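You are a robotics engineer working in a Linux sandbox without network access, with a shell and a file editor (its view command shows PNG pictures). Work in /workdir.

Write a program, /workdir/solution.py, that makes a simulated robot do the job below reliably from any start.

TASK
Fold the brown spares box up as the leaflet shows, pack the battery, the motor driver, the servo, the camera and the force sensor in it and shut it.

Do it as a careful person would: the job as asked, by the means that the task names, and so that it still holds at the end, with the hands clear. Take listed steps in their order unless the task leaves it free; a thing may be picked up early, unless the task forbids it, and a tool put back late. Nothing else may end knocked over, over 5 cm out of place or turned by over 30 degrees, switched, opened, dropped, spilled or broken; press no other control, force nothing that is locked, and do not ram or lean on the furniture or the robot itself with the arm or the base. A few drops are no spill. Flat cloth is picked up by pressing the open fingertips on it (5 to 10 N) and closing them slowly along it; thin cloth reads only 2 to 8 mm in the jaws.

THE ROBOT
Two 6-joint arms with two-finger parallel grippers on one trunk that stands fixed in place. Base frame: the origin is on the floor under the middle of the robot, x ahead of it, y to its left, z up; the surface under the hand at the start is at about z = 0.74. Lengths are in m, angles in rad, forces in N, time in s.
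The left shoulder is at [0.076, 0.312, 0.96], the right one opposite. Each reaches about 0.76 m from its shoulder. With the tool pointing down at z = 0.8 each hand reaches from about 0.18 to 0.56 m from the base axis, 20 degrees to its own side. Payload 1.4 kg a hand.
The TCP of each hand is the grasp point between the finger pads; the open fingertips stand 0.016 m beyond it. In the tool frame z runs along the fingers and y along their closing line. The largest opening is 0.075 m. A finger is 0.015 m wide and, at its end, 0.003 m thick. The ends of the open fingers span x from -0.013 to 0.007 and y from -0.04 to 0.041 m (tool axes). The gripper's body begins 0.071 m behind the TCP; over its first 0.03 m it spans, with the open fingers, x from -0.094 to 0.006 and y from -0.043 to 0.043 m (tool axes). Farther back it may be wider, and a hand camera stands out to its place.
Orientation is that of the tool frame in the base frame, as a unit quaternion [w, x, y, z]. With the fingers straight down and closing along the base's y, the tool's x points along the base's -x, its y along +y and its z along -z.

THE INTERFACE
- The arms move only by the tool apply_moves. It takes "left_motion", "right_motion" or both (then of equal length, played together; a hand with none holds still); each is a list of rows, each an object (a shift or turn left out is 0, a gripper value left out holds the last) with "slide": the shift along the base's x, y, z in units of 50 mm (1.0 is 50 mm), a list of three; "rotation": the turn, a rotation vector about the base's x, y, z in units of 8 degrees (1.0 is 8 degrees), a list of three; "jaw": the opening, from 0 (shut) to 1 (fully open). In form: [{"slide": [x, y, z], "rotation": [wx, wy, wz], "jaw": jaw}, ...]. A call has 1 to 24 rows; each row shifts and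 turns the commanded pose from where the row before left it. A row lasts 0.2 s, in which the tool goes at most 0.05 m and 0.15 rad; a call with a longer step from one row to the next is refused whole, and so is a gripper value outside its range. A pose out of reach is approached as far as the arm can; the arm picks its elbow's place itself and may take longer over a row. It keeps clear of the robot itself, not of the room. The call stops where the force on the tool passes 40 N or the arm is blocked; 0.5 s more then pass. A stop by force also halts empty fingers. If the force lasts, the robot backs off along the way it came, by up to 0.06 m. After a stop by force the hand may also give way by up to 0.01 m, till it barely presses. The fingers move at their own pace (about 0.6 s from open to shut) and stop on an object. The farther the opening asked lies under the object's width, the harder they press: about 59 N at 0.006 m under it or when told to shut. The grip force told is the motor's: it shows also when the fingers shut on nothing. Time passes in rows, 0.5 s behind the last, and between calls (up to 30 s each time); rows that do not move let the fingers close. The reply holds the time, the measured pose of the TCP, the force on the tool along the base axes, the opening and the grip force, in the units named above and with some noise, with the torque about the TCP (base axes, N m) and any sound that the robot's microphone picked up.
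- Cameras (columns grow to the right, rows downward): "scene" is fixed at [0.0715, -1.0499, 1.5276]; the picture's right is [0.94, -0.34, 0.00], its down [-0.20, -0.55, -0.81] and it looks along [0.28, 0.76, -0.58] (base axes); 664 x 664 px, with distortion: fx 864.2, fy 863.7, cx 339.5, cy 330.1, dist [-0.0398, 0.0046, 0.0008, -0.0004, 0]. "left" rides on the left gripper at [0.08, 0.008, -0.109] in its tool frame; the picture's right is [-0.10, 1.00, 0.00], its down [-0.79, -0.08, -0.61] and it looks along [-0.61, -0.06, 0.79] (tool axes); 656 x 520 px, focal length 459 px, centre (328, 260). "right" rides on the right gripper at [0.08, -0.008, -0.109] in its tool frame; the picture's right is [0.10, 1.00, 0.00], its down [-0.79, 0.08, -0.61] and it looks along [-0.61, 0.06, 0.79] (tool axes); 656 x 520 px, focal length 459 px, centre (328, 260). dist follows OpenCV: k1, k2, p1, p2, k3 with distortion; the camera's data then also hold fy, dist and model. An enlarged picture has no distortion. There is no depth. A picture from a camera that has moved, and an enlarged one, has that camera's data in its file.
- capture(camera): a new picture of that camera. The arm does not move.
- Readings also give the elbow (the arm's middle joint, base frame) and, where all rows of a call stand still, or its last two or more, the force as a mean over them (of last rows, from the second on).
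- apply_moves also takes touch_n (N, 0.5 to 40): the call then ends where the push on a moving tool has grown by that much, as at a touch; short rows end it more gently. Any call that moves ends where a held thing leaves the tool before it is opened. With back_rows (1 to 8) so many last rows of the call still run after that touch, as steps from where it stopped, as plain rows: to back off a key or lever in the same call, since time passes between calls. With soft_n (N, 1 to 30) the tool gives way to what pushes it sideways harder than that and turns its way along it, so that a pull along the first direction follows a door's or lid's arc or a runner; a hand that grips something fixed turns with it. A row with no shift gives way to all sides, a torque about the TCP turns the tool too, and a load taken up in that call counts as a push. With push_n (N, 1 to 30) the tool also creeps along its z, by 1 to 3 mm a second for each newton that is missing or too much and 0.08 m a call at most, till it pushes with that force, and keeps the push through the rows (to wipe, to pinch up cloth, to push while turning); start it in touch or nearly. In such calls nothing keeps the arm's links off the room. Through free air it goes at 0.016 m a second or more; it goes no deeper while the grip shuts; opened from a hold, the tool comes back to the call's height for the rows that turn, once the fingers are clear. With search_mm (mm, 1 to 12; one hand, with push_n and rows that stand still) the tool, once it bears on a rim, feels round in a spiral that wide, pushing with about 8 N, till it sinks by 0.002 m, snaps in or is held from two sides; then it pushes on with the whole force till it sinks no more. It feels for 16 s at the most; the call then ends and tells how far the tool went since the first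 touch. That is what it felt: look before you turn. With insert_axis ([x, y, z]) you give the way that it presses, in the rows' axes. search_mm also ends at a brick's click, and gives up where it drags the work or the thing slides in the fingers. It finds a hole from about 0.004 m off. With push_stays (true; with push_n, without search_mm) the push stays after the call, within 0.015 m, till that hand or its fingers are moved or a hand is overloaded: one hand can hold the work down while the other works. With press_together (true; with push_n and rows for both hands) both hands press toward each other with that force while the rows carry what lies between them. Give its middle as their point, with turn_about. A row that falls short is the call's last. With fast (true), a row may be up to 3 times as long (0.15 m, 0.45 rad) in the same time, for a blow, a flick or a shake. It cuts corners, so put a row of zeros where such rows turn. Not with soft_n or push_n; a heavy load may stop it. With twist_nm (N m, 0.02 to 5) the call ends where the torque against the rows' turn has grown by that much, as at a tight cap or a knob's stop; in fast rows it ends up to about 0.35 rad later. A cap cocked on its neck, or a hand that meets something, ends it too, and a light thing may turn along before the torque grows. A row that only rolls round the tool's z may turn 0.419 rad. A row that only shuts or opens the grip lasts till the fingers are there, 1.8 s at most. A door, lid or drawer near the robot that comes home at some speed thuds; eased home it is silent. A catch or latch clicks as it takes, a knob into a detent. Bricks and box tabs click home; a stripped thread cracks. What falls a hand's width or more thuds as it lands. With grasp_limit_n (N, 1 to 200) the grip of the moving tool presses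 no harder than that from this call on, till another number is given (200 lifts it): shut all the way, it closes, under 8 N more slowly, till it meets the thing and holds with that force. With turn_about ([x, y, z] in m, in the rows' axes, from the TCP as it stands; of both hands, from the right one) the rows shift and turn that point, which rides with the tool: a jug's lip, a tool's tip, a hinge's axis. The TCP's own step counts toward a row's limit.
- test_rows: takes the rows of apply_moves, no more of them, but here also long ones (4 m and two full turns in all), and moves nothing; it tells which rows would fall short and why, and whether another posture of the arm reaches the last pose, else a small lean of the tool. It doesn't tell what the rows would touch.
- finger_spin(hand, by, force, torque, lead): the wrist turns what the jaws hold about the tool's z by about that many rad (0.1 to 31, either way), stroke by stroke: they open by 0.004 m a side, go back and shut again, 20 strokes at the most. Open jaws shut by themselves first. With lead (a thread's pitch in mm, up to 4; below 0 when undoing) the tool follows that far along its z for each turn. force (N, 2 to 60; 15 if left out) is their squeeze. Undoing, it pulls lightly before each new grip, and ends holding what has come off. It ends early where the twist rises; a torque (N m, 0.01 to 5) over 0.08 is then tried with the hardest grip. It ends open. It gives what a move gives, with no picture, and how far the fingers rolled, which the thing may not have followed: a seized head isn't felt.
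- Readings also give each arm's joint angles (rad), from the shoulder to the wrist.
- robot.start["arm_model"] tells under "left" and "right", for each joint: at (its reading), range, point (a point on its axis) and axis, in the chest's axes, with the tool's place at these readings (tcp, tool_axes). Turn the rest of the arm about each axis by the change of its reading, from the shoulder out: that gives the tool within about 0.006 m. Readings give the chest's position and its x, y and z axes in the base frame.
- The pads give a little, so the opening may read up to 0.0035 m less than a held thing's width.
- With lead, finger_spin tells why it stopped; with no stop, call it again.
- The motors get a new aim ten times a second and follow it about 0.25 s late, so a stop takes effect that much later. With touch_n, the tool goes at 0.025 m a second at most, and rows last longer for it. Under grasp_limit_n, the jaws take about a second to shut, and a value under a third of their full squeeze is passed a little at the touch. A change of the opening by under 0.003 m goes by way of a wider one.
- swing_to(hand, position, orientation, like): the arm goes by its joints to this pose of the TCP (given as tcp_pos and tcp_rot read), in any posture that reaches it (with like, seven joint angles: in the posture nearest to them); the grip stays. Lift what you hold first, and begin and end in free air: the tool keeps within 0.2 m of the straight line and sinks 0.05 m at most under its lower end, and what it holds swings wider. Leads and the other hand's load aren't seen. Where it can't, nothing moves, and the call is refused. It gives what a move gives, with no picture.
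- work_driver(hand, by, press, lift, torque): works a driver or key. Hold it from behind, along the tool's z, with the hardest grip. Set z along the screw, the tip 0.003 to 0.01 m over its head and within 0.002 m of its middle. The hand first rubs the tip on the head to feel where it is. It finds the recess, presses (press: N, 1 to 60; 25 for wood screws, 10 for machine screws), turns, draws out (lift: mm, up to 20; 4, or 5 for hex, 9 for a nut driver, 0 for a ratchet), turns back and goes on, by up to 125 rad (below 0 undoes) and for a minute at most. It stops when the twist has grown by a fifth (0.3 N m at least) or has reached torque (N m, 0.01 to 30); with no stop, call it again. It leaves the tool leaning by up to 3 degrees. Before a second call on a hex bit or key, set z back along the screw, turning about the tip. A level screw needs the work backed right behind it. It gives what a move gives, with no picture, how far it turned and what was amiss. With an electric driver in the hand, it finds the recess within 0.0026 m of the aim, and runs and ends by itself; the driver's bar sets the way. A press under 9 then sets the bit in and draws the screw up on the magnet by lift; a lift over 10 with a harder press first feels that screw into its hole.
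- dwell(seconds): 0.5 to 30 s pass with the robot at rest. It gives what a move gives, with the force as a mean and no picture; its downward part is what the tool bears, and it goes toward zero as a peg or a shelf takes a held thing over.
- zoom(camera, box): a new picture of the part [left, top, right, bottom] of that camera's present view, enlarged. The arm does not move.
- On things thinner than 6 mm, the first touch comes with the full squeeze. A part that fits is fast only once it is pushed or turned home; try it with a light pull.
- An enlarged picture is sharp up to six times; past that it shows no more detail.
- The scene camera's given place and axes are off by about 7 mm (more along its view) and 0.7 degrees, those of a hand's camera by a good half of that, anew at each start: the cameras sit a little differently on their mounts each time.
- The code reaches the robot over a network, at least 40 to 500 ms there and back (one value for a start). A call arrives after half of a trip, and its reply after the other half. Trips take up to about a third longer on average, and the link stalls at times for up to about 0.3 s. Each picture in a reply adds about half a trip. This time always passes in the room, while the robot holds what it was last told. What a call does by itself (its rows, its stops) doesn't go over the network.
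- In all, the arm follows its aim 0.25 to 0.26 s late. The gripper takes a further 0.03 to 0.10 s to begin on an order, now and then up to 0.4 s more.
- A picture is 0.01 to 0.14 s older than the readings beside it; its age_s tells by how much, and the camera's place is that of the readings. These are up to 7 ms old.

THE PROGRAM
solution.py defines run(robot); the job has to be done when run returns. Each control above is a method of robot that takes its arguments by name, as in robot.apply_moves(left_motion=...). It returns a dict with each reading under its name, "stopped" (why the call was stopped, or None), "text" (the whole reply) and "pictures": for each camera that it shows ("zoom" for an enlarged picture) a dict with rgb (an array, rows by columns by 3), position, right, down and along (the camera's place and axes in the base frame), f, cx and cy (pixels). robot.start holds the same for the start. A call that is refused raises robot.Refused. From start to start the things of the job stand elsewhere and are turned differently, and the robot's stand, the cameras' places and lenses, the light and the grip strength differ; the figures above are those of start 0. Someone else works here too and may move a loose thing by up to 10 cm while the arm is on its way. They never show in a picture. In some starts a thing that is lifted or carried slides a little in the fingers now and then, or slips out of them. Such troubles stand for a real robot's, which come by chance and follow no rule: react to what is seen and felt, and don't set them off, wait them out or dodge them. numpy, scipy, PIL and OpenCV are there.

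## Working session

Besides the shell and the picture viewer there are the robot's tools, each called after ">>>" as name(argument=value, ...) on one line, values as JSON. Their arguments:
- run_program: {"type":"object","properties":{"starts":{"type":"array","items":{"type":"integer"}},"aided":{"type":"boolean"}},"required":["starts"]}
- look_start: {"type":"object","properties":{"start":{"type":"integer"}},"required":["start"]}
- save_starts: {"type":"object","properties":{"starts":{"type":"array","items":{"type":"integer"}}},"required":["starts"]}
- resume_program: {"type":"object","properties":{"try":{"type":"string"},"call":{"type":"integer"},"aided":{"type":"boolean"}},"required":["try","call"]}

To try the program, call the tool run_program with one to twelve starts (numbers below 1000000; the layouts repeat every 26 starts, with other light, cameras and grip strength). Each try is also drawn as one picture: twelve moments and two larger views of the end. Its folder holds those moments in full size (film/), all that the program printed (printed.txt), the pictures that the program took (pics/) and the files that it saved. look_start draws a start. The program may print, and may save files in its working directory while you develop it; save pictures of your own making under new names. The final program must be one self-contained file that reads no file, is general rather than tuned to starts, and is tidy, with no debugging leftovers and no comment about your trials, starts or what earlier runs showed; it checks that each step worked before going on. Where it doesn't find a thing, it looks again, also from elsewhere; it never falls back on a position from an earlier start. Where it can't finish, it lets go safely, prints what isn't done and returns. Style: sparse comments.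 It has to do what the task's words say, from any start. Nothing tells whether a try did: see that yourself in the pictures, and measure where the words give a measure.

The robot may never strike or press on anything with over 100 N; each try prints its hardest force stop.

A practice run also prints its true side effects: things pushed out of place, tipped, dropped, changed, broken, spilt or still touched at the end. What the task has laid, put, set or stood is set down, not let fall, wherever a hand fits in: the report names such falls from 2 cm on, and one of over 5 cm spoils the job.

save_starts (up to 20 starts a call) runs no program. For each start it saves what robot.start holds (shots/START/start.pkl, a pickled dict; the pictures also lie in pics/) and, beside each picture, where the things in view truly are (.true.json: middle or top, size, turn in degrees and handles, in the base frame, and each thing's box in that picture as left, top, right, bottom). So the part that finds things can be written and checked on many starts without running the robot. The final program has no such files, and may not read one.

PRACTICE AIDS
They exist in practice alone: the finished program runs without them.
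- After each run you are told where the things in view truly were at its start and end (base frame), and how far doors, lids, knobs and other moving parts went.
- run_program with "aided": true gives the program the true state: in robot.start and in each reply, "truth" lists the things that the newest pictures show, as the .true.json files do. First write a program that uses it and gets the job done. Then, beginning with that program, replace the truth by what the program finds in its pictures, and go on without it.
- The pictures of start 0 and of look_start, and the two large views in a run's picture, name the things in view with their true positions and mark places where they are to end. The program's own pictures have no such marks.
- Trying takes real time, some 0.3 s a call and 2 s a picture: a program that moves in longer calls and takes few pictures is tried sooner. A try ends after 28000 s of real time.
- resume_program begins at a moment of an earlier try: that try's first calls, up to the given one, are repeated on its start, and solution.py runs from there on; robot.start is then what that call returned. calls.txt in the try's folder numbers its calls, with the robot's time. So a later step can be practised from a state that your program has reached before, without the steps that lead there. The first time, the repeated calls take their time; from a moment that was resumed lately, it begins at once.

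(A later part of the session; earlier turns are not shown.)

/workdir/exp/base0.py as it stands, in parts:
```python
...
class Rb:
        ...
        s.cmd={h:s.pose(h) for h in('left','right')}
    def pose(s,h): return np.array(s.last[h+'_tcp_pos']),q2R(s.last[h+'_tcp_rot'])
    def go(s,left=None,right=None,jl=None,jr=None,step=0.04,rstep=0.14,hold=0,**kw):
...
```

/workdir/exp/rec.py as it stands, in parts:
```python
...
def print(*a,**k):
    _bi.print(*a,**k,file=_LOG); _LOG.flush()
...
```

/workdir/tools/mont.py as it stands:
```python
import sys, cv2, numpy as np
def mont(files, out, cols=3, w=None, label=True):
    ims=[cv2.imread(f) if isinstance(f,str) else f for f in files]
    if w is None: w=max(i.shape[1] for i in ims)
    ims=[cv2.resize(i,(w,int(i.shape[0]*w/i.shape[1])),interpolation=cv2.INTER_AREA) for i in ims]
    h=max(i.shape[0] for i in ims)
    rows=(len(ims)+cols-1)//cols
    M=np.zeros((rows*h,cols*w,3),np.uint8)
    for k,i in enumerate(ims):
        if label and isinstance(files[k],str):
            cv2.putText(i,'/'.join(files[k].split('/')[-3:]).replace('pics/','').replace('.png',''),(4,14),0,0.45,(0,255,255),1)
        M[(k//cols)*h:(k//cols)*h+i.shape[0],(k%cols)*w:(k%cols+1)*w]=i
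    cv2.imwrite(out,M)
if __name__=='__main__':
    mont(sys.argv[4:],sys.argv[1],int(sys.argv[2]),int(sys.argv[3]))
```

>>> run_program(starts=[7], aided=true)

```text
start 7: the program ran to its end; ended at 83 s after 80 calls; force stops 0; side effects: none; picture: runs/004_start7/film.png
truly, at the start (base frame, m): brown spares box middle [0.429, -0.003, 0.741], turned 4.0 degrees; battery middle [0.605, 0.455, 0.749], turned 95.0 degrees; brown spares box inside top [0.428, -0.001, 0.743], turned 4.0 degrees; motor driver middle [0.534, 0.351, 0.749], turned -92.0 degrees; servo middle [0.293, -0.195, 0.75], turned -96.0 degrees; camera middle [0.519, -0.249, 0.75], turned -110.0 degrees; force sensor middle [0.336, 0.433, 0.749], turned -4.0 degrees; brown spares box left lid wing middle [0.309, 0.209, 0.741], turned to 0.0 degrees (shut 90.0, open 0.0); brown spares box lid middle [0.415, 0.213, 0.741], turned to 0.0 degrees (shut 90.0, open 0.0); brown spares box left back ear middle [0.306, 0.099, 0.741], turned to 0.0 degrees (shut 90.0, open 0.0); brown spares box lid flap middle [0.408, 0.313, 0.741], turned to 0.0 degrees (shut 90.0, open 0.0); brown spares box back wall middle [0.421, 0.107, 0.741], turned to -0.0 degrees (shut 90.0, open 0.0); brown spares box right lid wing middle [0.52, 0.223, 0.741], turned to 0.0 degrees (shut 90.0, open 0.0); brown spares box left side middle [0.313, -0.011, 0.741], turned to 0.0 degrees (shut 90.0, open 0.0); brown spares box right back ear middle [0.537, 0.114, 0.741], turned to 0.0 degrees (shut 90.0, open 0.0); top tool chest drawer middle [0.611, -0.7, 0.872], slid to 0.0 (shut 0.0, open 0.375)
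truly, at the end (base frame, m): brown spares box middle [0.429, -0.003, 0.741], turned 4.0 degrees; battery middle [0.605, 0.455, 0.749], turned 95.0 degrees; brown spares box inside top [0.428, -0.001, 0.743], turned 4.0 degrees; motor driver middle [0.534, 0.351, 0.749], turned -92.0 degrees; servo middle [0.293, -0.195, 0.75], turned -96.0 degrees; camera middle [0.519, -0.249, 0.75], turned -110.0 degrees; force sensor middle [0.336, 0.433, 0.749], turned -4.0 degrees; brown spares box lid flap middle [0.408, 0.313, 0.741], turned to 0.0 degrees (shut 90.0, open 0.0); brown spares box left lid wing middle [0.309, 0.209, 0.741], turned to 0.0 degrees (shut 90.0, open 0.0); brown spares box lid middle [0.415, 0.213, 0.741], turned to 0.0 degrees (shut 90.0, open 0.0); brown spares box front wall middle [0.436, -0.114, 0.741], turned to -0.0 degrees (shut 90.0, open 0.0); brown spares box wall top middle [0.437, -0.141, 0.741], turned to -0.0 degrees (shut 90.0, open 0.0); brown spares box inner wall middle [0.439, -0.168, 0.741], turned to 0.0 degrees (shut 90.0, open 0.0); brown spares box left front ear middle [0.321, -0.123, 0.741], turned to -0.0 degrees (shut 90.0, open 0.0); brown spares box left side middle [0.313, -0.011, 0.741], turned to 0.0 degrees (shut 90.0, open 0.0); brown spares box right front ear middle [0.551, -0.108, 0.741], turned to -0.0 degrees (shut 90.0, open 0.0)
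truly, parts that move: brown spares box left lid wing turns from 90 (shut) to 0 (open) degrees: 0 at the start, 0 to 0 on the way, 0 at the end; brown spares box lid turns from 90 (shut) to 0 (open) degrees: 0 at the start, 0 to 0 on the way, 0 at the end; brown spares box left back ear turns from 90 (shut) to 0 (open) degrees: 0 at the start, 0 to 0 on the way, 0 at the end; brown spares box lid flap turns from 90 (shut) to 0 (open) degrees: 0 at the start, 0 to 0 on the way, 0 at the end; brown spares box back wall turns from 90 (shut) to 0 (open) degrees: -0 at the start, -0 to -0 on the way, -0 at the end; brown spares box right lid wing turns from 90 (shut) to 0 (open) degrees: 0 at the start, 0 to 0 on the way, 0 at the end; brown spares box left side turns from 90 (shut) to 0 (open) degrees: 0 at the start, 0 to 0 on the way, 0 at the end; brown spares box right back ear turns from 90 (shut) to 0 (open) degrees: 0 at the start, 0 to 0 on the way, 0 at the end
```

```bash
cd /workdir; ls runs/004_start7 ; cut -c1-200 runs/004_start7/log.txt; ls runs/004_start7/pics/*zoom.png; python3 tools/mont.py v/a.png 2 664 $(ls runs/004_start7/pics/*zoom.png | tail -n 4)
```

```text
calls.txt
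film
film.png
log.pkl
log.txt
pics
printed.txt
solution.py
t2.4 left cmd [0.25 0.55 0.98] err mm [-3.9  4.8  1.5] deg [0.1 0.  0.3] F [-3.0, -3.2, -1.7] w 0.0752
t2.4 right cmd [ 0.25 -0.48  1.  ] err mm [-0.5  1.1  0.4] deg [-0.5  0.  -0.5] F [2.4, -1.5, 0.9] w 0.0749
t5.8 right cmd [ 0.4  -0.06  0.95] err mm [1.1 3.7 5.6] deg [ 0.3 -0.1  0.3] F [-1.1, -0.9, 0.2] w 0.0749
t7.2 right cmd [ 0.33 -0.03  0.9 ] err mm [-1.   0.3  0.2] deg [-0.2  0.5  0.2] F [0.3, -0.6, -1.7] w 0.0749
t8.7 right cmd [ 0.45 -0.06  0.85] err mm [0.9 2.6 2.5] deg [ 0.1 -0.1 -0.3] F [-4.1, -2.7, -0.5] w 0.0749
t9.7 right cmd [ 0.45 -0.08  0.78] err mm [0.1 4.7 2.5] deg [ 0.1 -0.2 -0.3] F [-0.1, 0.1, 1.0] w 0.0749
t11.0 right cmd [ 0.33 -0.08  0.78] err mm [-1.1  2.3  1.2] deg [0.  0.1 0.3] F [3.3, 2.0, -2.1] w 0.0749
t12.6 right cmd [ 0.33 -0.05  0.8 ] err mm [-1.7 -0.1 -1.6] deg [-0.3  0.5  0.5] F [2.5, 2.6, -1.2] w 0.0749
t14.9 right cmd [ 0.42 -0.05  0.9 ] err mm [0.7 0.1 2.6] deg [ 0.  -0.4 -0.3] F [1.0, 2.7, 0.3] w 0.0749
t16.6 right cmd [0.42 0.   0.92] err mm [ -1.5 -18.3  -7.1] deg [  0.5  -0.5 -15.5] F [-4.0, -2.8, -1.3] w 0.0749
['right hand out of reach, approached as far as the arm can: row 5 (row 5: joint 4 at its end (1 is at the shoulder); short by 0.011 m and 0.122 rad)']
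t18.3 right cmd [ 0.32 -0.05  0.8 ] err mm [ -3.9 -21.2 -11.5] deg [  0.    0.  -14.9] F [0.7, 0.2, -2.2] w 0.0749
t20.0 right cmd [ 0.32 -0.05  0.8 ] err mm [ -3.8 -18.6  -8.5] deg [  8.6   0.  -12. ] F [1.3, 2.7, -1.1] w 0.0749
t21.6 right cmd [ 0.5  -0.06  0.8 ] err mm [ -7.  -16.5  -9.7] deg [ -0.2   0.2 -15.5] F [-0.7, -0.2, 0.4] w 0.0749
t23.1 right cmd [ 0.42 -0.07  0.8 ] err mm [ -6.3 -20.3 -10.6] deg [ -0.5   6.7 -13.9] F [0.2, 0.7, -2.4] w 0.0749
t26.3 right cmd [ 0.42 -0.1   0.8 ] err mm [ -4.6 -19.2  -9.1] deg [ -0.6   7.2 -12.8] F [2.1, 1.1, -0.9] w 0.0749
t28.4 right cmd [ 0.42 -0.1   0.8 ] err mm [ -2.9 -17.   -6.5] deg [  0.   -5.4 -13.5] F [-4.8, -2.3, 0.7] w 0.0749
t30.8 right cmd [ 0.42 -0.1   0.85] err mm [ -3.8 -18.5  -9.9] deg [ -0.5   0.2 -14.7] F [-0.3, -0.5, 0.5] w 0.0749
t32.6 right cmd [ 0.4  -0.06  0.95] err mm [ -2.9 -18.1  -8.1] deg [  0.   -0.5 -15.5] F [-3.4, -2.5, -1.3] w 0.0749
t35.7 right cmd [ 0.25 -0.5   1.  ] err mm [ -4.  -18.2 -11.4] deg [ -0.6  -0.3 -15.3] F [-2.3, 2.5, -1.4] w 0.0749
t38.9 left cmd [0.4  0.08 0.95] err mm [-1.6 -0.4 -0.4] deg [-0.6  0.1 -0.1] F [-4.0, 2.9, -2.7] w 0.0752
t40.2 left cmd [0.33 0.05 0.9 ] err mm [-1.9 -0.9 -1.4] deg [-0.3  0.6 -0.1] F [4.3, -2.6, 0.1] w 0.0752
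t41.7 left cmd [0.45 0.08 0.85] err mm [-1.2 -1.9  2.4] deg [-0.7  0.   0.3] F [-6.8, 2.7, 0.2] w 0.0752
t42.8 left cmd [0.45 0.1  0.78] err mm [-0.7 -2.1  5. ] deg [-0.5  0.2  0.5] F [-1.1, -0.3, 2.1] w 0.0752
t44.1 left cmd [0.33 0.1  0.78] err mm [-0.1 -2.   1.3] deg [-0.5  0.5 -0.2] F [2.6, -2.7, -2.5] w 0.0752
t45.6 left cmd [0.33 0.07 0.8 ] err mm [-0.8  0.7 -0.2] deg [ 0.2  0.5 -0.3] F [2.4, -1.4, -1.3] w 0.0752
t47.9 left cmd [0.42 0.07 0.9 ] err mm [-0.5 -1.7  2.1] deg [-0.  -0.4  0.2] F [2.6, -0.9, 0.8] w 0.0752
t49.7 left cmd [0.42 0.02 0.92] err mm [ 0.6 -3.2  0.1] deg [-0.3 -0.5  0.4] F [-1.3, 1.4, -0.8] w 0.0752
t51.4 left cmd [0.32 0.07 0.8 ] err mm [-0.5 -1.5 -0.8] deg [ 0.3  0.2 -0.2] F [2.8, -2.9, -1.0] w 0.0752
t53.4 left cmd [0.32 0.07 0.8 ] err mm [-0.9 -0.9 -0.7] deg [ 0.2  0.5 -0.3] F [0.5, -1.2, 1.0] w 0.0752
t55.1 left cmd [0.5  0.08 0.8 ] err mm [ 0.5  0.2 -1.4] deg [ 0.2 -0.1  0.3] F [-3.0, 2.0, -0.2] w 0.0752
t56.6 left cmd [0.42 0.09 0.8 ] err mm [-0.8 -0.2 -1. ] deg [0.7 0.1 0.5] F [4.1, -3.4, -1.9] w 0.0752
t59.8 left cmd [0.42 0.12 0.8 ] err mm [ 0.9  0.2 -0.2] deg [ 0.3 -0.3 -0.3] F [-3.5, 0.8, 1.2] w 0.0752
t61.9 left cmd [0.42 0.12 0.8 ] err mm [-0.6 -1.2  0.2] deg [-0.5  0.2 -0.4] F [-5.5, 2.3, 0.0] w 0.0752
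t64.0 left cmd [0.42 0.12 0.85] err mm [-0.6  0.2 -0.3] deg [ 0.2  0.3 -0.4] F [5.6, -2.6, -1.5] w 0.0752
t65.9 left cmd [0.4  0.08 0.95] err mm [ 2.2 -0.4  2.9] deg [-0.2 -0.5  0.5] F [-5.5, 2.6, -0.6] w 0.0752
t69.0 left cmd [0.25 0.5  1.  ] err mm [-1.1  0.3  0.1] deg [ 0.3 -0.1  0.2] F [-1.1, -1.7, -2.3] w 0.0752
t71.4 right cmd [ 0.4  -0.2   1.05] err mm [ -5.3 -17.1 -10.7] deg [ 10.2  -0.2 -10.5] F [-0.2, -0.1, 1.3] w 0.0749
t74.5 right cmd [ 0.45 -0.05  1.15] err mm [ -1.5 -18.4  -6.6] deg [12.3  8.5  3.2] F [-0.7, -1.2, 1.1] w 0.0749
t76.6 right cmd [ 0.45 -0.05  1.15] err mm [ -2.2 -17.4  -6.2] deg [12.3  8.4  3.5] F [0.5, -1.1, -1.4] w 0.0
t80.5 right cmd [ 0.45 -0.05  1.15] err mm [ -1.9 -16.5  -7.1] deg [11.1  8.6  3.7] F [-0.4, -0.6, 2.5] w 0.0748
t82.7 right cmd [ 0.45 -0.05  1.15] err mm [ -1.4 -17.4  -7.4] deg [11.5  8.8  3.7] F [-0.2, -0.1, 0.8] w 0.0001
runs/004_start7/pics/003_zoom.png
runs/004_start7/pics/004_zoom.png
runs/004_start7/pics/005_zoom.png
runs/004_start7/pics/086_zoom.png
runs/004_start7/pics/088_zoom.png
runs/004_start7/pics/091_zoom.png
runs/004_start7/pics/093_zoom.png
```

View /workdir/v/a.png

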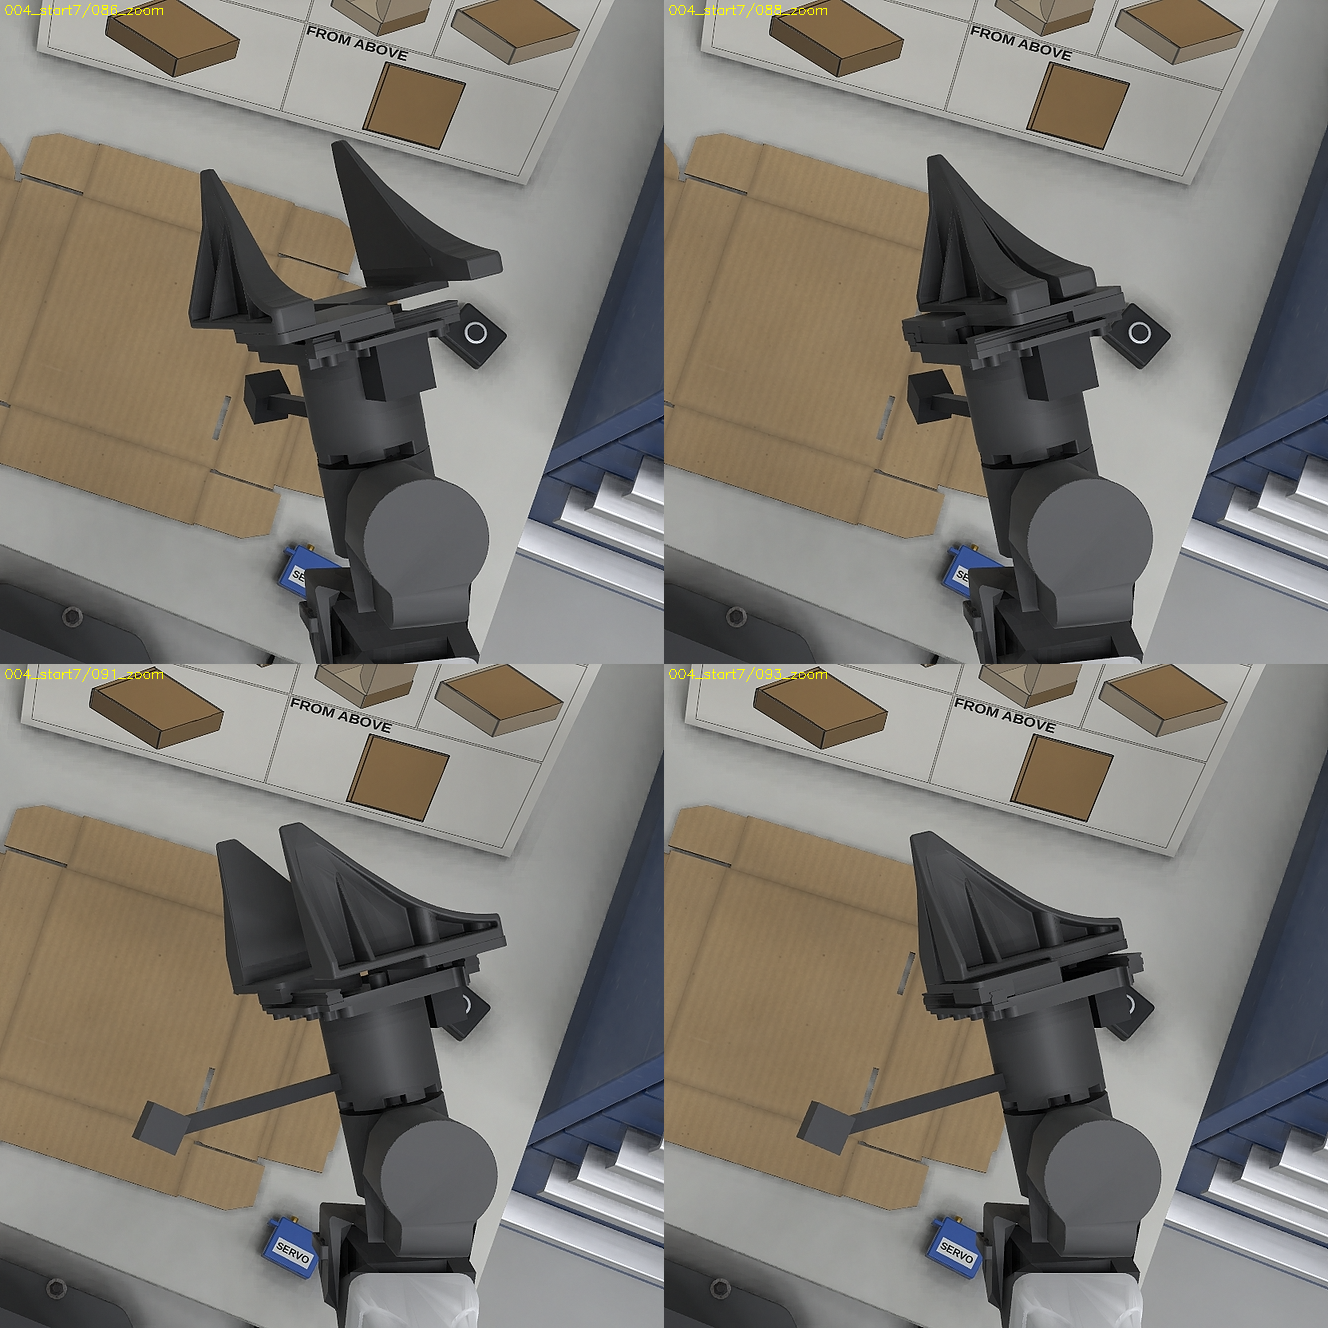

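```bash
cd /workdir; cat > tools/util.py <<'EOF'
import numpy as np, cv2, json, pickle, glob, os
from scipy.spatial.transform import Rotation as Rot
np.set_printoptions(precision=4,suppress=True,linewidth=200)
def loadpic(f):
    p=json.load(open(f.replace('.png','.json'))); p['rgb']=cv2.imread(f)[:,:,::-1].copy()
    for k in('position','right','down','along'): p[k]=np.array(p[k])
    return p
def proj0(p,X):
    X=X-p['position']; z=X@p['along']
    return np.stack([p['cx']+p['f']*(X@p['right'])/z,p['cy']+p.get('fy',p['f'])*(X@p['down'])/z],-1)
def rundir(n): return glob.glob(f'/workdir/runs/{int(n):03d}_*')[0]
def loadrun(n):
    d=rundir(n); log=pickle.load(open(d+'/log.pkl','rb'))
    files=[f for f in sorted(glob.glob(d+'/pics/*.png'),key=lambda f:int(os.path.basename(f).split('_')[0]))]
    n0=len(log[0][2]['pictures'])
    for f in files[:n0]:
        c=f.split('_')[-1][:-4]
        log[0][2]['pictures'][c]['file']=f
    k=n0
    for name,kw,r in log[1:]:
        for c in r['pictures']:
            if k<len(files): r['pictures'][c]['file']=files[k]
            k+=1
    return log
def withrgb(p):
    p=dict(p); p['rgb']=cv2.imread(p['file'])[:,:,::-1].copy(); return p
EOF
cat > /tmp/a.py <<'EOF'
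import sys; sys.path.insert(0,'tools')
from util import *
p=loadpic('runs/004_start7/pics/003_zoom.png'); print({k:v for k,v in p.items() if k!='rgb'})
a=np.radians(3.7);R=Rot.from_euler('z',a).as_matrix();c=np.array([0.4286,-0.003,0.743])
S=3000
ys=np.arange(-0.21,0.37,1/S);xs=np.arange(-0.17,0.17,1/S)
Y,X=np.meshgrid(ys,xs)
P=np.stack([X,Y,0*X],-1)@R.T+c
out=None
for f in('003','004','005'):
    p=loadpic(f'runs/004_start7/pics/{f}_zoom.png')
    uv=proj0(p,P).astype(np.float32)-0.5
    im=cv2.remap(p['rgb'][:,:,::-1],uv[...,0],uv[...,1],cv2.INTER_CUBIC)
    m=(uv>2).all(-1)&(uv<660).all(-1)
    if out is None: out=im
    else: out[m]=im[m]
cv2.imwrite('v/rect0.png',out)
EOF
python3 /tmp/a.py
```

```text
{'position': array([ 0.159 , -0.0816,  1.8906]), 'right': array([ 0.3731, -0.9278,  0.    ]), 'down': array([-0.9115, -0.3665, -0.1867]), 'along': array([ 0.1732,  0.0697, -0.9824]), 'f': 1258.0, 'cx': 365.1, 'cy': 390.0, 'age_s': 0.089}
```

View /workdir/v/rect0.png

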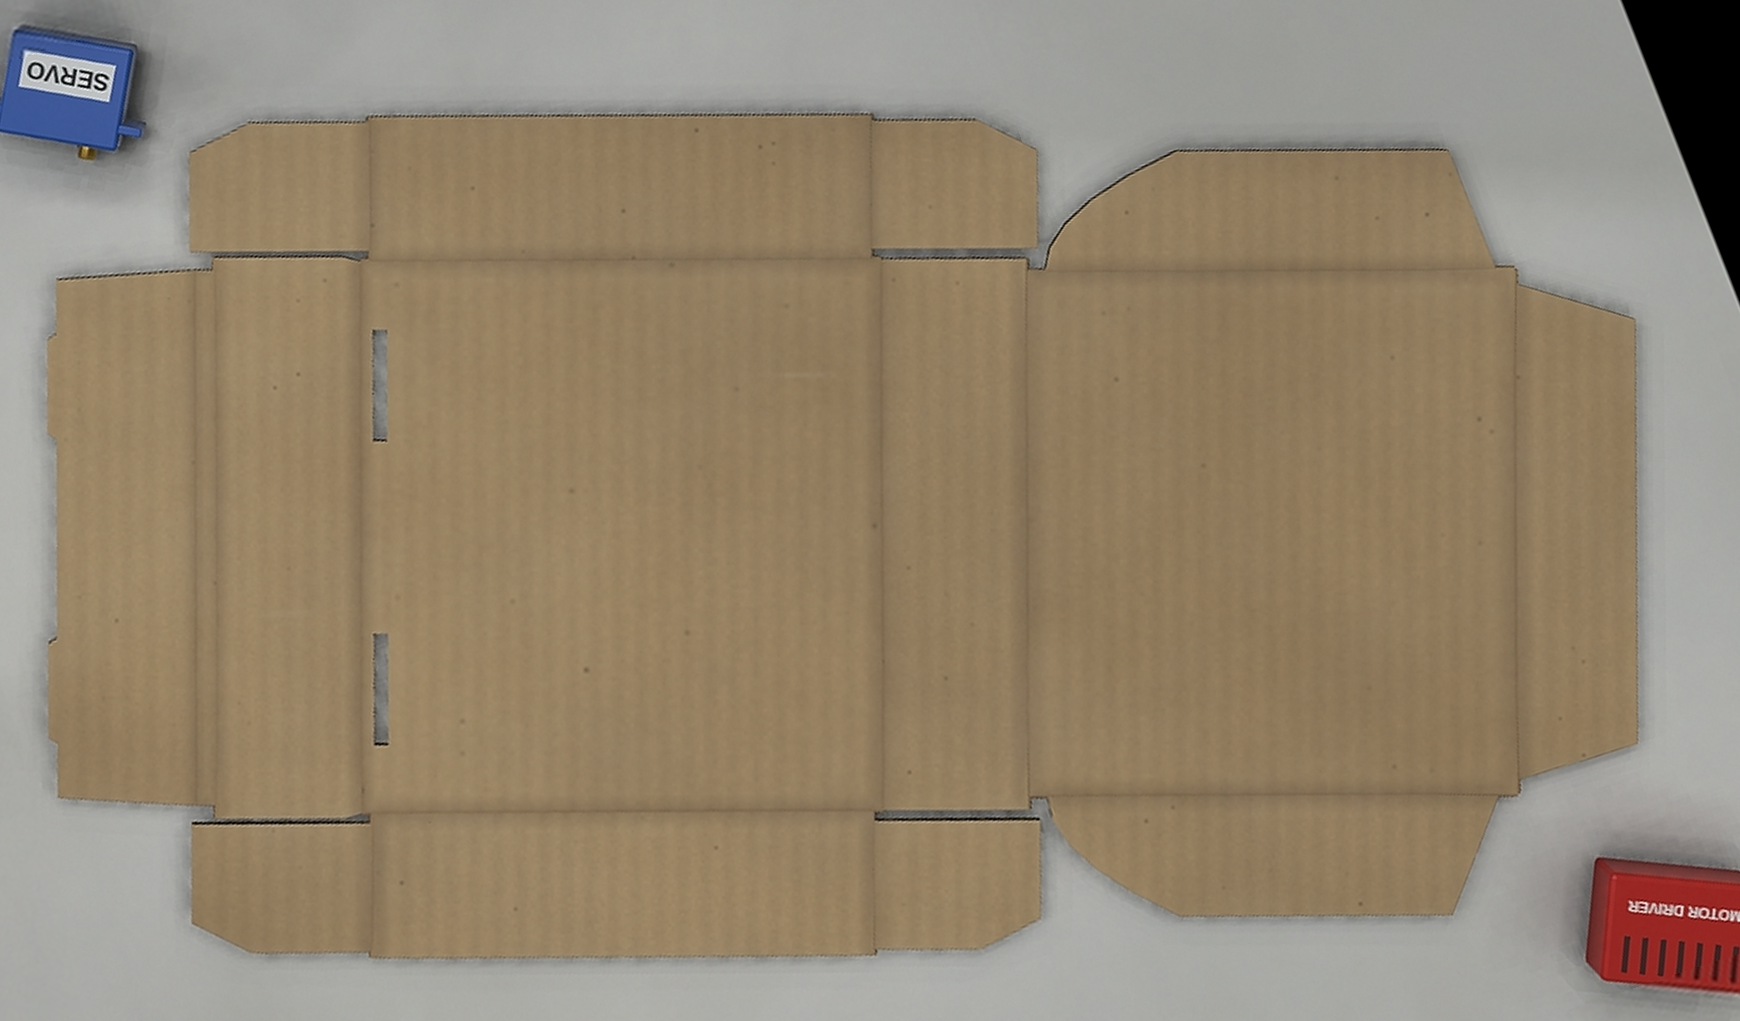

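```bash
cd /workdir; cat > tools/flat.py <<'EOF'
from util import *
from scipy.optimize import least_squares
from scipy.ndimage import map_coordinates, distance_transform_edt
def mir(h): return h+[(-x,y) for x,y in h[::-1]]
def neg(h): return [(-x,y) for x,y in h[::-1]]
side=[(91.5,-83.3),(139.5,-83.3),(139.5,83.3),(91.5,83.3)]
fe=[(95,-83.3),(95,-143.3),(128,-143.3),(137.6,-123.7),(137.6,-83.3)]
be=[(95,83.3),(137.6,83.3),(137.6,119),(128,138.5),(95,138.5)]
wing=[(87.5,141),(95,142.3),(102,147.5),(110,157),(118,168),(127,185),(127,275.5),(87.5,291)]
POLY=[mir([(91.5,-86.5),(91.5,86.5)]),side,neg(side),fe,neg(fe),be,neg(be),wing,neg(wing),mir([(93,-135),(93,-92),(91.5,-86.5)]),
 mir([(33,-187.5),(35,-190.5),(67,-190.5),(68.5,-187.5),(86.3,-187.5),(89,-141.3),(89,-134.5)]),mir([(91.5,86.5),(91.5,135)]),mir([(87.5,134.5),(87.5,298)]),mir([(82,298),(70.5,337.5)])]
slot=[(32,-82.6),(69,-82.6),(69,-77.6),(32,-77.6)]
S=4;X0=-300;Y0=-350
M=np.zeros((850*S,600*S),np.uint8)
def fp(p,v): cv2.fillPoly(M,[np.round((np.array(p)-[X0,Y0])*S*16).astype(np.int32)],v,shift=4)
for p in POLY: fp(p,1)
fp(slot,0);fp(neg(slot),0)
SDF=((distance_transform_edt(M==0)-distance_transform_edt(M)+M-0.5+0.5)/S).astype(np.float32)
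def sdf(P): return map_coordinates(SDF,[(P[:,1]*1e3-Y0)*S,(P[:,0]*1e3-X0)*S],order=1,mode='nearest',output=np.float64)
def edges(rgb):
    f=cv2.GaussianBlur(rgb.astype(np.float32),(0,0),0.8)
    r,g,b=f[...,0],f[...,1],f[...,2]; s=r+g+b+1
    c=(r-b)/s; 
    t=np.median(c[(abs(c)<0.06)&(s>330)]); 
    hue=(g-b)/(r-b+1e-3)
    br=(c-t>0.085)&(hue>0.4)&(hue<0.8)&(s>150)&(c<0.33)
    tb=(abs(c-t)<0.05)&(s>270)
    k=np.ones((5,5),np.uint8)
    cs,_=cv2.findContours(cv2.resize(np.clip((c-t)/0.17,0,1).astype(np.float32),None,fx=2,fy=2).__gt__(0.5).astype(np.uint8),cv2.RETR_LIST,cv2.CHAIN_APPROX_NONE)
    P=(np.concatenate([q[:,0] for q in cs if len(q)>30])+0.5)/2
    I=P.astype(int)
    ok=cv2.dilate(br.astype(np.uint8),k)&cv2.dilate(tb.astype(np.uint8),k)&~cv2.dilate((s<150).astype(np.uint8),k)
    ok[:3]=0;ok[-3:]=0;ok[:,:3]=0;ok[:,-3:]=0
    return P[ok[I[:,1],I[:,0]]>0][::3]
def fitcam(p,c,yaw,show=None):
    E=edges(p['rgb']); Rb=Rot.from_euler('z',yaw,degrees=True).as_matrix()
    Rc=np.stack([p['right'],p['down'],p['along']],1); d=np.c_[(E-[p['cx'],p['cy']])/p['f'],np.ones(len(E))]@Rc.T
    def res(x):
        o=p['position']+x[:3]*1e-3; D=d@Rot.from_rotvec(np.radians(x[3:])).as_matrix().T
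        t=(0.743-o[2])/D[:,2]; P=(o+t[:,None]*D-c)@Rb
        return np.r_[sdf(P)*1e-3/np.abs(t)*p['f'],x[:3]/30,x[3:]/10]
    x=np.zeros(6)
    for fs in(20,5,1.0): x=least_squares(res,x,loss='cauchy',f_scale=fs,diff_step=None,x_scale=[4,4,4,1,1,1],jac=lambda x:np.stack([(res(x+e)-res(x-e))/(2*e.sum()) for e in np.diag([.3,.3,.3,.07,.07,.07])],1)).x
    r=res(x)[:-6]
    return x,np.mean(abs(r)<1.5),np.median(abs(r)),len(r)
EOF
cat > /tmp/a.py <<'EOF'
import sys; sys.path.insert(0,'tools')
from flat import *
log=loadrun(4)
out=[]
for name,kw,r in log:
    if name=='capture' and kw['camera']!='scene':
        h=kw['camera'];p=withrgb(r['pictures'][h])
        x,inl,med,n=fitcam(p,np.array([0.4286,-0.003,0.743]),3.65)
        dR=Rot.from_rotvec(np.radians(x[3:])).as_matrix()
        tcp=np.array(r[h+'_tcp_pos']); e=p['position']+x[:3]*1e-3+dR@(tcp-p['position'])-tcp
        print(h[0],np.round(r[h+'_joint angles'],2)[[0,1,3,4,5,6]],'tcp err',np.round(e*1e3,1),'rot',np.round(x[3:],1),f'{inl:.2f} {med:.2f} {n}')
        out.append((h,r,x,e,inl))
pickle.dump(out,open('/tmp/cal4.pkl','wb'))
EOF
time python3 /tmp/a.py
```

```text
Traceback (most recent call last):
  File "/tmp/a.py", line 10, in <module>
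    tcp=np.array(r[h+'_tcp_pos']); e=p['position']+x[:3]*1e-3+dR@(tcp-p['position'])-tcp
                 ~^^^^^^^^^^^^^^
KeyError: 'right_tcp_pos'

real	0m1.933s
user	0m1.416s
sys	0m0.432s
```

```bash
cd /workdir; python3 - <<'EOF'
s=open('/tmp/a.py').read()
s=s.replace("for name,kw,r in log:\n","last={}\nfor name,kw,r in log:\n    if name=='capture' and len(out)==1: print(r.keys())\n    last={**last,**r}; r=last\n")
open('/tmp/a.py','w').write(s)
EOF
time python3 /tmp/a.py
```

```text
r [0.56 0.79 0.82 1.52 1.57 0.56] tcp err [-4.  11.4  2.2] rot [ 2.  -3.7 -2.6] 0.67 0.30 863
dict_keys(['stopped', 'text', 'taken', 'truth', 'pictures'])
r [0.71 0.59 1.38 1.18 1.57 0.7 ] tcp err [-6.6 11.6 -0.6] rot [ 2.2 -3.4 -2.5] 0.87 0.31 1324
r [0.51 1.02 0.81 1.31 1.57 0.52] tcp err [0.4 8.8 4. ] rot [ 2.2 -4.4 -2.7] 0.80 0.33 716
r [0.48 1.03 1.07 1.03 1.57 0.48] tcp err [-2.9  7.7  0.4] rot [ 1.6 -3.7 -2.7] 0.95 0.24 321
r [0.62 0.65 1.79 0.7  1.57 0.61] tcp err [-3.4  8.4 -0. ] rot [ 2.2 -3.5 -2.5] 0.97 0.24 584
r [0.81 0.43 2.07 0.34 1.88 0.75] tcp err [-7.3 10.7  3.7] rot [ 3.4 -3.1 -2.1] 0.57 0.87 682
r [ 0.62  0.92  0.8   1.41  1.57 -0.16] tcp err [-8.1  7.4 -0.5] rot [ 2.  -3.5 -2.5] 0.84 0.33 797
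r [ 0.72  1.    0.6   1.53  1.57 -0.58] tcp err [-8.6  2.9 -1.6] rot [ 2.3 -2.9 -2.8] 0.85 0.23 786
r [ 0.79  0.63  1.8   0.72  1.57 -0.52] tcp err [-17.2  -6.9  -7.9] rot [ 0.7 -1.  -2.6] 0.89 0.27 423
r [ 1.01  0.45  2.24  0.1   2.08 -0.39] tcp err [-10.4   6.    1.3] rot [ 4.  -2.2 -1.9] 0.69 0.65 660
r [ 0.54  1.22  0.68  1.25  1.57 -0.76] tcp err [ 9.5  9.6 15.6] rot [ 3.6 -6.2 -2.8] 0.85 0.34 508
r [ 0.46  0.66  1.73  0.56  1.19 -0.81] tcp err [-6.8 -0.   2. ] rot [ 1.4 -2.4 -2.2] 0.83 0.31 527
r [0.22 0.74 1.72 0.56 1.07 0.51] tcp err [-3.1  2.5  4.9] rot [ 0.8 -3.2 -2.2] 0.76 0.40 620
r [0.52 0.96 1.2  1.16 1.88 0.8 ] tcp err [-2.9 10.2 -3.2] rot [ 2.  -4.9 -2.4] 0.84 0.31 530
r [0.36 0.62 1.58 0.96 1.58 1.41] tcp err [0.5 7.2 3.3] rot [ 1.  -4.5 -2.3] 0.89 0.37 632
r [0.51 0.65 1.11 1.37 1.57 0.78] tcp err [-3.8 10.2  2.2] rot [ 1.6 -4.  -2.8] 0.65 0.39 936
l [0.52 0.7  1.   1.44 1.56 0.52] tcp err [-3.   2.3  2.7] rot [-0.9  2.1  1.1] 0.72 0.37 789
l [0.67 0.53 1.47 1.14 1.56 0.67] tcp err [-3.9  4.   2.5] rot [-0.1  2.4  1.2] 0.96 0.27 1030
l [0.47 0.94 0.96 1.24 1.56 0.48] tcp err [ 83.9 -25.4  20.3] rot [ 9.8 36.   8. ] 0.48 1.94 650
l [0.43 0.98 1.16 1.   1.56 0.44] tcp err [-6.4 -5.1 17.3] rot [0.9 6.2 3.8] 0.95 0.27 228
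l [0.57 0.62 1.84 0.68 1.56 0.56] tcp err [-2.8  4.1  2. ] rot [-0.7  2.7  1.1] 0.88 0.26 587
l [0.76 0.38 2.14 0.3  1.86 0.71] tcp err [ 11.9  12.6 -35.6] rot [-2.2 -4.3 -8.7] 0.31 6.03 447
l [ 0.59  0.84  0.94  1.35  1.57 -0.19] tcp err [-6.1  5.9  1.7] rot [-0.4  2.6  1.2] 0.87 0.33 793
l [ 0.74  0.97  0.64  1.53  1.57 -0.83] tcp err [-4.4 11.8 -0.3] rot [0.1 2.8 1.4] 0.97 0.22 665
l [ 0.82  0.6   1.79  0.76  1.57 -0.76] tcp err [-4.5 12.6 -1. ] rot [0.4 3.  1.4] 0.99 0.21 366
l [ 1.03  0.44  2.24  0.12  2.08 -0.64] tcp err [-3.4  5.8  9.7] rot [1.1 6.1 1.6] 0.67 0.52 396
l [ 0.54  1.17  0.74  1.23  1.58 -1.02] tcp err [-3.9  3.4 -0.6] rot [0.4 3.4 1.8] 0.95 0.20 151
l [ 0.47  0.62  1.75  0.57  1.2  -1.06] tcp err [-4.6  3.   0.2] rot [0.5 3.4 0. ] 0.85 0.58 361
l [0.24 0.73 1.67 0.61 1.07 0.26] tcp err [-1.9  2.9  5.8] rot [-1.2  2.6  1. ] 0.72 0.40 474
l [0.53 0.99 1.13 1.2  1.86 0.55] tcp err [-3.1  2.2  0.5] rot [-1.1  1.5  1.3] 0.99 0.25 299
l [0.36 0.65 1.48 1.02 1.57 1.14] tcp err [0.4 1.7 2.2] rot [-0.8  2.1  1.2] 0.85 0.26 459
l [0.52 0.71 0.96 1.46 1.57 0.52] tcp err [-2.6  3.   2.8] rot [-0.8  2.2  1.3] 0.70 0.38 799
real	0m3.904s
user	0m3.515s
sys	0m0.521s
```

```bash
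cd /workdir; cat > tools/cal0.py <<'EOF'
import sys; sys.path.insert(0,'tools')
from flat import *
J=[0,1,3,4,5,6]
def T_(R,p): T=np.eye(4);T[:3,:3]=R;T[:3,3]=p;return T
def ex(w): return Rot.from_rotvec(w).as_matrix()
class K:
    def __init__(s,m):
        s.at=np.array(m['at'])[J];s.P=np.array(m['point'])[J]+[0,0,0.96];s.A=np.array(m['axis'])[J];s.A/=np.linalg.norm(s.A,axis=1)[:,None]
        U,_,V=np.linalg.svd(np.array(m['tool_axes']).T)
        s.M=T_(U@V,np.array(m['tcp'])+[0,0,0.96])
    def fk(s,q,full=False):
        T=np.eye(4);P=[];A=[]
        for i in range(6):
            P.append(T[:3,:3]@s.P[i]+T[:3,3]);A.append(T[:3,:3]@s.A[i])
            R=ex(s.A[i]*(q[i]-s.at[i]));T=T@T_(R,s.P[i]-R@s.P[i])
        return (T@s.M,np.array(P),np.array(A)) if full else T@s.M
    def grav(s,q):
        T,P,A=s.fk(q,True)
        ms=[(1,1.3,(P[1]+P[2])/2),(2,0.9,(P[2]+P[3])/2),(3,0.46,P[4]),(4,0.36,P[5]),(5,0.6,P[5]+0.05*T[:3,2])]
        return np.array([sum(m*np.cross(c-P[i],[0,0,-9.81])@A[i] for j,m,c in ms if j>=i) for i in range(6)])
def views(n,h):
    log=loadrun(n);last={};V=[];k=K(log[0][2]['arm_model'][h]);qp=None;dq=np.zeros(6)
    for name,kw,r in log:
        last={**last,**r};r=last
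        q=np.array(r[h+'_joint angles'])[J]
        if qp is not None: dq=np.where(abs(q-qp)>0.01,np.sign(q-qp),dq)
        qp=q
        if name=='capture' and kw['camera']==h:
            p=withrgb(r['pictures'][h]);E=edges(p['rgb'])
            if len(E)>300:E=E[np.linspace(0,len(E)-1,300).astype(int)]
            w=r[h+'_tcp_rot']
            Tt=T_(Rot.from_quat(w[1:]+w[:1]).as_matrix(),r[h+'_tcp_pos'])
            C=T_(np.stack([p['right'],p['down'],p['along']],1),p['position'])
            V.append(dict(q=q,dq=dq.copy(),C=C,Tt=Tt,F=k.fk(q),g=k.grav(q),d=np.c_[(E-[p['cx'],p['cy']])/p['f'],np.ones(len(E))],f=p['f']))
    return k,V
G=dict(dq=(6,2.0),base=(3,8.),brot=(3,1.),cam=(3,4.),crot=(3,0.4),flex=(6,0.3),back=(6,0.3),gain=(6,1.0),foc=(1,1.),box=(3,0.5),trot=(3,3.))
def fit(k,V,use,c,yaw,x0=None):
    sl={};o=0
    for g in G: sl[g]=slice(o,o+G[g][0]);o+=G[g][0]
    sig=np.concatenate([[G[g][1]]*G[g][0] for g in G]);act=np.concatenate([[g in use]*G[g][0] for g in G])
    def cam(x,v):
        dq=np.radians(x[sl['dq']]+x[sl['flex']]*v['g']-x[sl['back']]*v['dq']+x[sl['gain']]*(v['q']-[.5,.8,1.3,1,1.57,0]))
        return T_(ex(np.radians(x[sl['brot']])),x[sl['base']]*1e-3+k.P[0]-ex(np.radians(x[sl['brot']]))@k.P[0])@k.fk(v['q']+dq)@T_(ex(np.radians(x[sl['trot']])),[0,0,0])@np.linalg.inv(v['F'])@v['C']@T_(ex(np.radians(x[sl['crot']])),x[sl['cam']]*1e-3)
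    def rv(x,v):
        C=cam(x,v);b=x[sl['box']];s=1+x[sl['foc']][0]/100;D=(v['d']*[s,s,1])@C[:3,:3].T;t=(0.743-C[2,3])/D[:,2]
        P=(C[:3,3]+t[:,None]*D-c-[b[0]*1e-3,b[1]*1e-3,0])@ex([0,0,np.radians(yaw+b[2]*0.2)])
        return sdf(P)*1e-3/abs(t)*v['f']
    def res(x): return np.concatenate([rv(x,v) for v in V])
    x=np.zeros(o) if x0 is None else x0*act
    for fs in ([30,30,15,15,8,8,4,4] if x0 is None else [])+[3,3,2,2,2]:
        r=res(x);Jm=np.stack([(res(x+np.eye(o)[i]*sig[i]*0.02)-res(x-np.eye(o)[i]*sig[i]*0.02))/0.04 for i in np.where(act)[0]],1)
        w=0.05/(1+(r/fs)**2)**2
        x[act]+=sig[act]*np.linalg.solve(Jm.T@(w[:,None]*Jm)+np.eye(act.sum()),-Jm.T@(w*r)-x[act]/sig[act])
    print(use,'median px',np.round(np.median(abs(res(x))),2),np.round([np.median(abs(rv(x,v))) for v in V],1))
    print('    ',' '.join(f'{g}{np.round(x[sl[g]],2)}' for g in use))
    return x
if __name__=='__main__':
  for h in('right','left'):
    k,V=views(4,h)
    print('fk err',np.round([np.linalg.norm(v['F'][:3,3]-v['Tt'][:3,3])*1e3 for v in V],1))
    print('cam in tool',np.mean([(np.linalg.inv(v['Tt'])@v['C']) for v in V],0)[:3].ravel(),np.std([(np.linalg.inv(v['Tt'])@v['C'])[:3,3] for v in V],0))
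    c=np.array([0.4286,-0.003,0.743])
    b=['dq','base','cam','crot','box']
    x=fit(k,V,b,c,3.65)
    for e in(['trot'],['flex'],['back'],['gain'],['flex','back'],['flex','back','trot','gain','foc','brot']): fit(k,V,b+e,c,3.65,x)
    fit(k,V,['dq','cam','crot','box','flex','back'],c,3.65,x)
EOF
time python3 tools/cal0.py
```

```text
fk err [0.7 0.6 0.5 0.6 0.3 0.3 0.3 0.3 0.4 0.4 0.7 0.7 0.6 0.7 0.5 0.6]
cam in tool [ 0.0989 -0.788  -0.6076  0.0805  0.9951  0.078   0.0608 -0.007  -0.0006 -0.6107  0.7919 -0.1096] [0.0007 0.0005 0.0005]
['dq', 'base', 'cam', 'crot', 'box'] median px 2.41 [ 3.   3.7 14.   0.5  0.3  3.1  0.9  2.  34.   2.1 40.9  1.1  1.9  3.7  1.5  1.4]
     dq[-0.4   0.12  0.35 -4.04  0.45  2.03] base[-13.48  -0.96   3.96] cam[ 3.77 -1.76 -4.27] crot[0.06 0.31 0.22] box[0.04 0.01 0.07]
['dq', 'base', 'cam', 'crot', 'box', 'trot'] median px 2.42 [ 2.9  3.8 14.   0.5  0.3  3.3  0.9  2.  34.   2.2 40.8  1.1  1.7  3.5  1.6  1.3]
     dq[-0.42  0.15  0.32 -4.05  0.45  1.4 ] base[-13.64  -0.85   3.97] cam[ 4.53 -1.55 -4.36] crot[0.1  0.19 0.18] box[0.03 0.04 0.09] trot[-0.12 -0.02  0.58]
['dq', 'base', 'cam', 'crot', 'box', 'flex'] median px 2.2 [ 2.7  3.  13.9  0.6  0.5  1.7  0.9  2.7 33.6  1.5 40.2  1.6  1.3  3.5  0.8  2.3]
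     dq[-0.5   0.85 -0.37 -4.27  0.48  1.89] base[-13.92  -0.02   5.46] cam[ 3.92 -1.59 -4.42] crot[-0.03  0.32  0.24] box[ 0.08 -0.01  0.12] flex[ 0.   -0.05  0.2  -0.13 -0.01 -0.  ]
['dq', 'base', 'cam', 'crot', 'box', 'back'] median px 2.13 [ 2.6  2.7 15.5  0.5  0.6  1.9  0.6  3.  34.5  1.2 38.9  0.7  0.9  4.2  1.   0.8]
     dq[-0.37  0.75 -0.49 -3.76  0.44  2.07] base[-15.37  -1.78   4.14] cam[ 3.42 -1.7  -4.66] crot[-0.05  0.24  0.21] box[ 0.06 -0.02  0.05] back[ 0.04  0.09  0.11  0.16 -0.05  0.02]
['dq', 'base', 'cam', 'crot', 'box', 'gain'] median px 2.26 [ 2.8  3.2 14.   0.5  0.3  3.   0.8  2.  34.2  1.2 42.1  1.1  1.6  3.2  1.9  1.5]
     dq[-0.37 -0.26  0.89 -4.08  0.48  2.08] base[-11.44   0.02   3.42] cam[ 3.62 -2.11 -4.24] crot[0.   0.3  0.25] box[0.03 0.01 0.01] gain[ 0.56  0.04 -0.12 -0.11  0.11  0.13]
['dq', 'base', 'cam', 'crot', 'box', 'flex', 'back'] median px 1.9 [ 2.9  2.4 15.2  0.5  0.4  1.3  0.6  3.3 35.6  1.1 39.3  1.   0.6  2.2  1.   0.8]
     dq[-0.42 -0.22 -0.39 -3.72  0.47  1.97] base[-14.71  -0.19   1.54] cam[ 3.2  -1.39 -4.95] crot[-0.11  0.25  0.27] box[ 0.02 -0.01  0.05] flex[ 0.    0.04  0.08  0.29 -0.08  0.  ] back[ 0.01  0.09  0.07  0.1  -0.02  0.06]
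['dq', 'base', 'cam', 'crot', 'box', 'flex', 'back', 'trot', 'gain', 'foc', 'brot'] median px 1.23 [ 2.4  1.2 15.4  0.4  0.5  1.1  0.4  2.  35.2  0.9 38.8  0.7  1.   0.7  0.6  0.8]
     dq[-0.2   0.95 -1.1  -3.66  0.13  1.35] base[-14.06  -2.83  -1.51] cam[ 3.41  0.12 -5.82] crot[0.03 0.14 0.1 ] box[0.04 0.   0.04] flex[ 0.    0.02  0.2   0.29  0.03 -0.  ] back[0.01 0.09 0.07 0.11 0.   0.01] trot[-0.2  -0.18  1.21] gain[ 0.02  0.4   0.23  0.18 -0.13  0.06] foc[-0.51] brot[ 0.11 -1.13  0.23]
['dq', 'cam', 'crot', 'box', 'flex', 'back'] median px 10.06 [ 6.7 14.2  2.8  8.6 27.2  3.7 13.4 15.5 53.6  8.  40.  13.8  3.2  5.2 10.2  8.4]
     dq[-0.34 -0.33  0.97 -3.54  0.28  2.3 ] cam[ 4.04 -0.33 -4.39] crot[0.11 0.17 0.1 ] box[ 0.04 -0.03  0.07] flex[ 0.    0.02 -0.1  -0.12 -0.01 -0.  ] back[-0.07 -0.08 -0.06  0.12 -0.08 -0.1 ]
fk err [0.4 0.5 0.6 0.8 0.4 0.3 0.6 0.3 0.3 0.2 0.4 0.6 0.7 0.1 0.5 0. ]
cam in tool [-0.0964 -0.7876 -0.6086  0.0795  0.9953 -0.0758 -0.0596  0.0075  0.0008 -0.6115  0.7913 -0.1093] [0.0003 0.0008 0.0005]
['dq', 'base', 'cam', 'crot', 'box'] median px 1.06 [1.9 2.3 1.8 0.3 0.4 2.  0.9 0.6 0.9 0.8 2.7 0.6 4.  1.  0.8 1.4]
     dq[-0.3  -0.55  0.93  1.69 -1.35  0.86] base[ 9.44  3.69 -5.09] cam[-2.24  1.72 -5.16] crot[-0.08 -0.55 -0.46] box[-0.   -0.05  0.  ]
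['dq', 'base', 'cam', 'crot', 'box', 'trot'] median px 1.04 [1.8 2.4 1.8 0.3 0.4 2.1 0.9 0.7 0.8 0.8 2.9 0.6 4.  1.  0.8 1.3]
     dq[-0.31 -0.53  0.95  1.66 -1.35  0.96] base[ 9.43  3.62 -5.  ] cam[-3.32  1.71 -5.23] crot[-0.1  -0.07 -0.08] box[ 0.01 -0.02  0.03] trot[0.62 0.08 0.12]
['dq', 'base', 'cam', 'crot', 'box', 'flex'] median px 0.87 [1.9 1.9 1.8 0.3 0.4 1.4 0.8 0.6 0.9 0.5 2.1 0.4 3.1 0.5 0.7 1. ]
     dq[-0.42  0.6  -0.34  1.16 -1.36  0.67] base[ 7.96  4.14 -1.41] cam[-2.37  0.6  -5.16] crot[-0.26 -0.58 -0.49] box[-0.04 -0.01  0.02] flex[ 0.   -0.06  0.27  0.17  0.19  0.  ]
['dq', 'base', 'cam', 'crot', 'box', 'back'] median px 0.8 [1.4 0.9 1.7 0.4 0.3 0.8 1.4 0.6 1.5 0.5 2.  0.6 1.1 0.6 0.4 0.6]
     dq[-0.11  0.05 -0.32  2.21 -1.4   1.08] base[ 7.31  6.78 -4.89] cam[-2.49  0.75 -4.77] crot[-0.06 -0.47 -0.36] box[-0.08  0.02  0.14] back[0.03 0.06 0.12 0.28 0.01 0.06]
['dq', 'base', 'cam', 'crot', 'box', 'gain'] median px 0.97 [2.1 2.4 1.9 0.4 0.3 1.2 0.9 0.3 0.8 0.8 1.6 0.5 3.7 0.7 1.  1.3]
     dq[-0.26 -0.08  0.5   1.49 -1.34  0.97] base[ 7.49  5.41 -3.43] cam[-2.22  1.06 -4.96] crot[-0.15 -0.58 -0.41] box[-0.    0.02  0.14] gain[-0.09 -0.6  -0.33 -0.38  0.04 -0.15]
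['dq', 'base', 'cam', 'crot', 'box', 'flex', 'back'] median px 0.74 [1.6 1.2 1.9 0.4 0.3 0.7 1.4 0.5 1.3 0.5 1.2 0.5 0.8 0.4 0.4 0.5]
     dq[-0.16 -0.42 -0.31  2.11 -1.45  1.11] base[ 7.08  6.75 -4.28] cam[-2.66 -0.1  -4.17] crot[-0.12 -0.43 -0.28] box[-0.12  0.08  0.28] flex[0.   0.04 0.01 0.39 0.16 0.  ] back[0.02 0.1  0.1  0.23 0.04 0.06]
['dq', 'base', 'cam', 'crot', 'box', 'flex', 'back', 'trot', 'gain', 'foc', 'brot'] median px 0.55 [1.5 0.6 2.4 0.4 0.3 0.7 1.3 0.3 0.5 0.4 0.5 0.6 0.6 0.3 0.4 0.6]
     dq[-0.42  0.2  -0.05  1.83 -1.74  0.36] base[ 8.85  6.3  -3.66] cam[-3.51 -0.64 -2.51] crot[-0.12 -0.13 -0.03] box[-0.09  0.02  0.1 ] flex[ 0.    0.    0.09  0.31  0.03 -0.  ] back[0.03 0.07 0.08 0.19 0.08 0.07] trot[ 0.37  0.01 -1.07] gain[ 0.33  0.31 -0.06 -0.09 -0.38 -0.09] foc[0.21] brot[ 0.07 -0.72 -0.49]
['dq', 'cam', 'crot', 'box', 'flex', 'back'] median px 2.74 [ 1.9  2.   1.3  0.5 10.4  0.9  2.5  5.  11.5  2.2  4.4  6.7  3.9  0.5  1.9  2.8]
     dq[-0.85  0.12  1.05  1.18 -1.24  0.71] cam[-3.33  2.93 -2.19] crot[ 0.43 -0.47 -0.3 ] box[-0.23 -0.24  0.62] flex[ 0.   -0.06 -0.06  0.33 -0.09  0.  ] back[-0.01 -0.03 -0.11 -0.06  0.08  0.1 ]
real	0m18.701s
user	0m27.127s
sys	0m0.625s
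```

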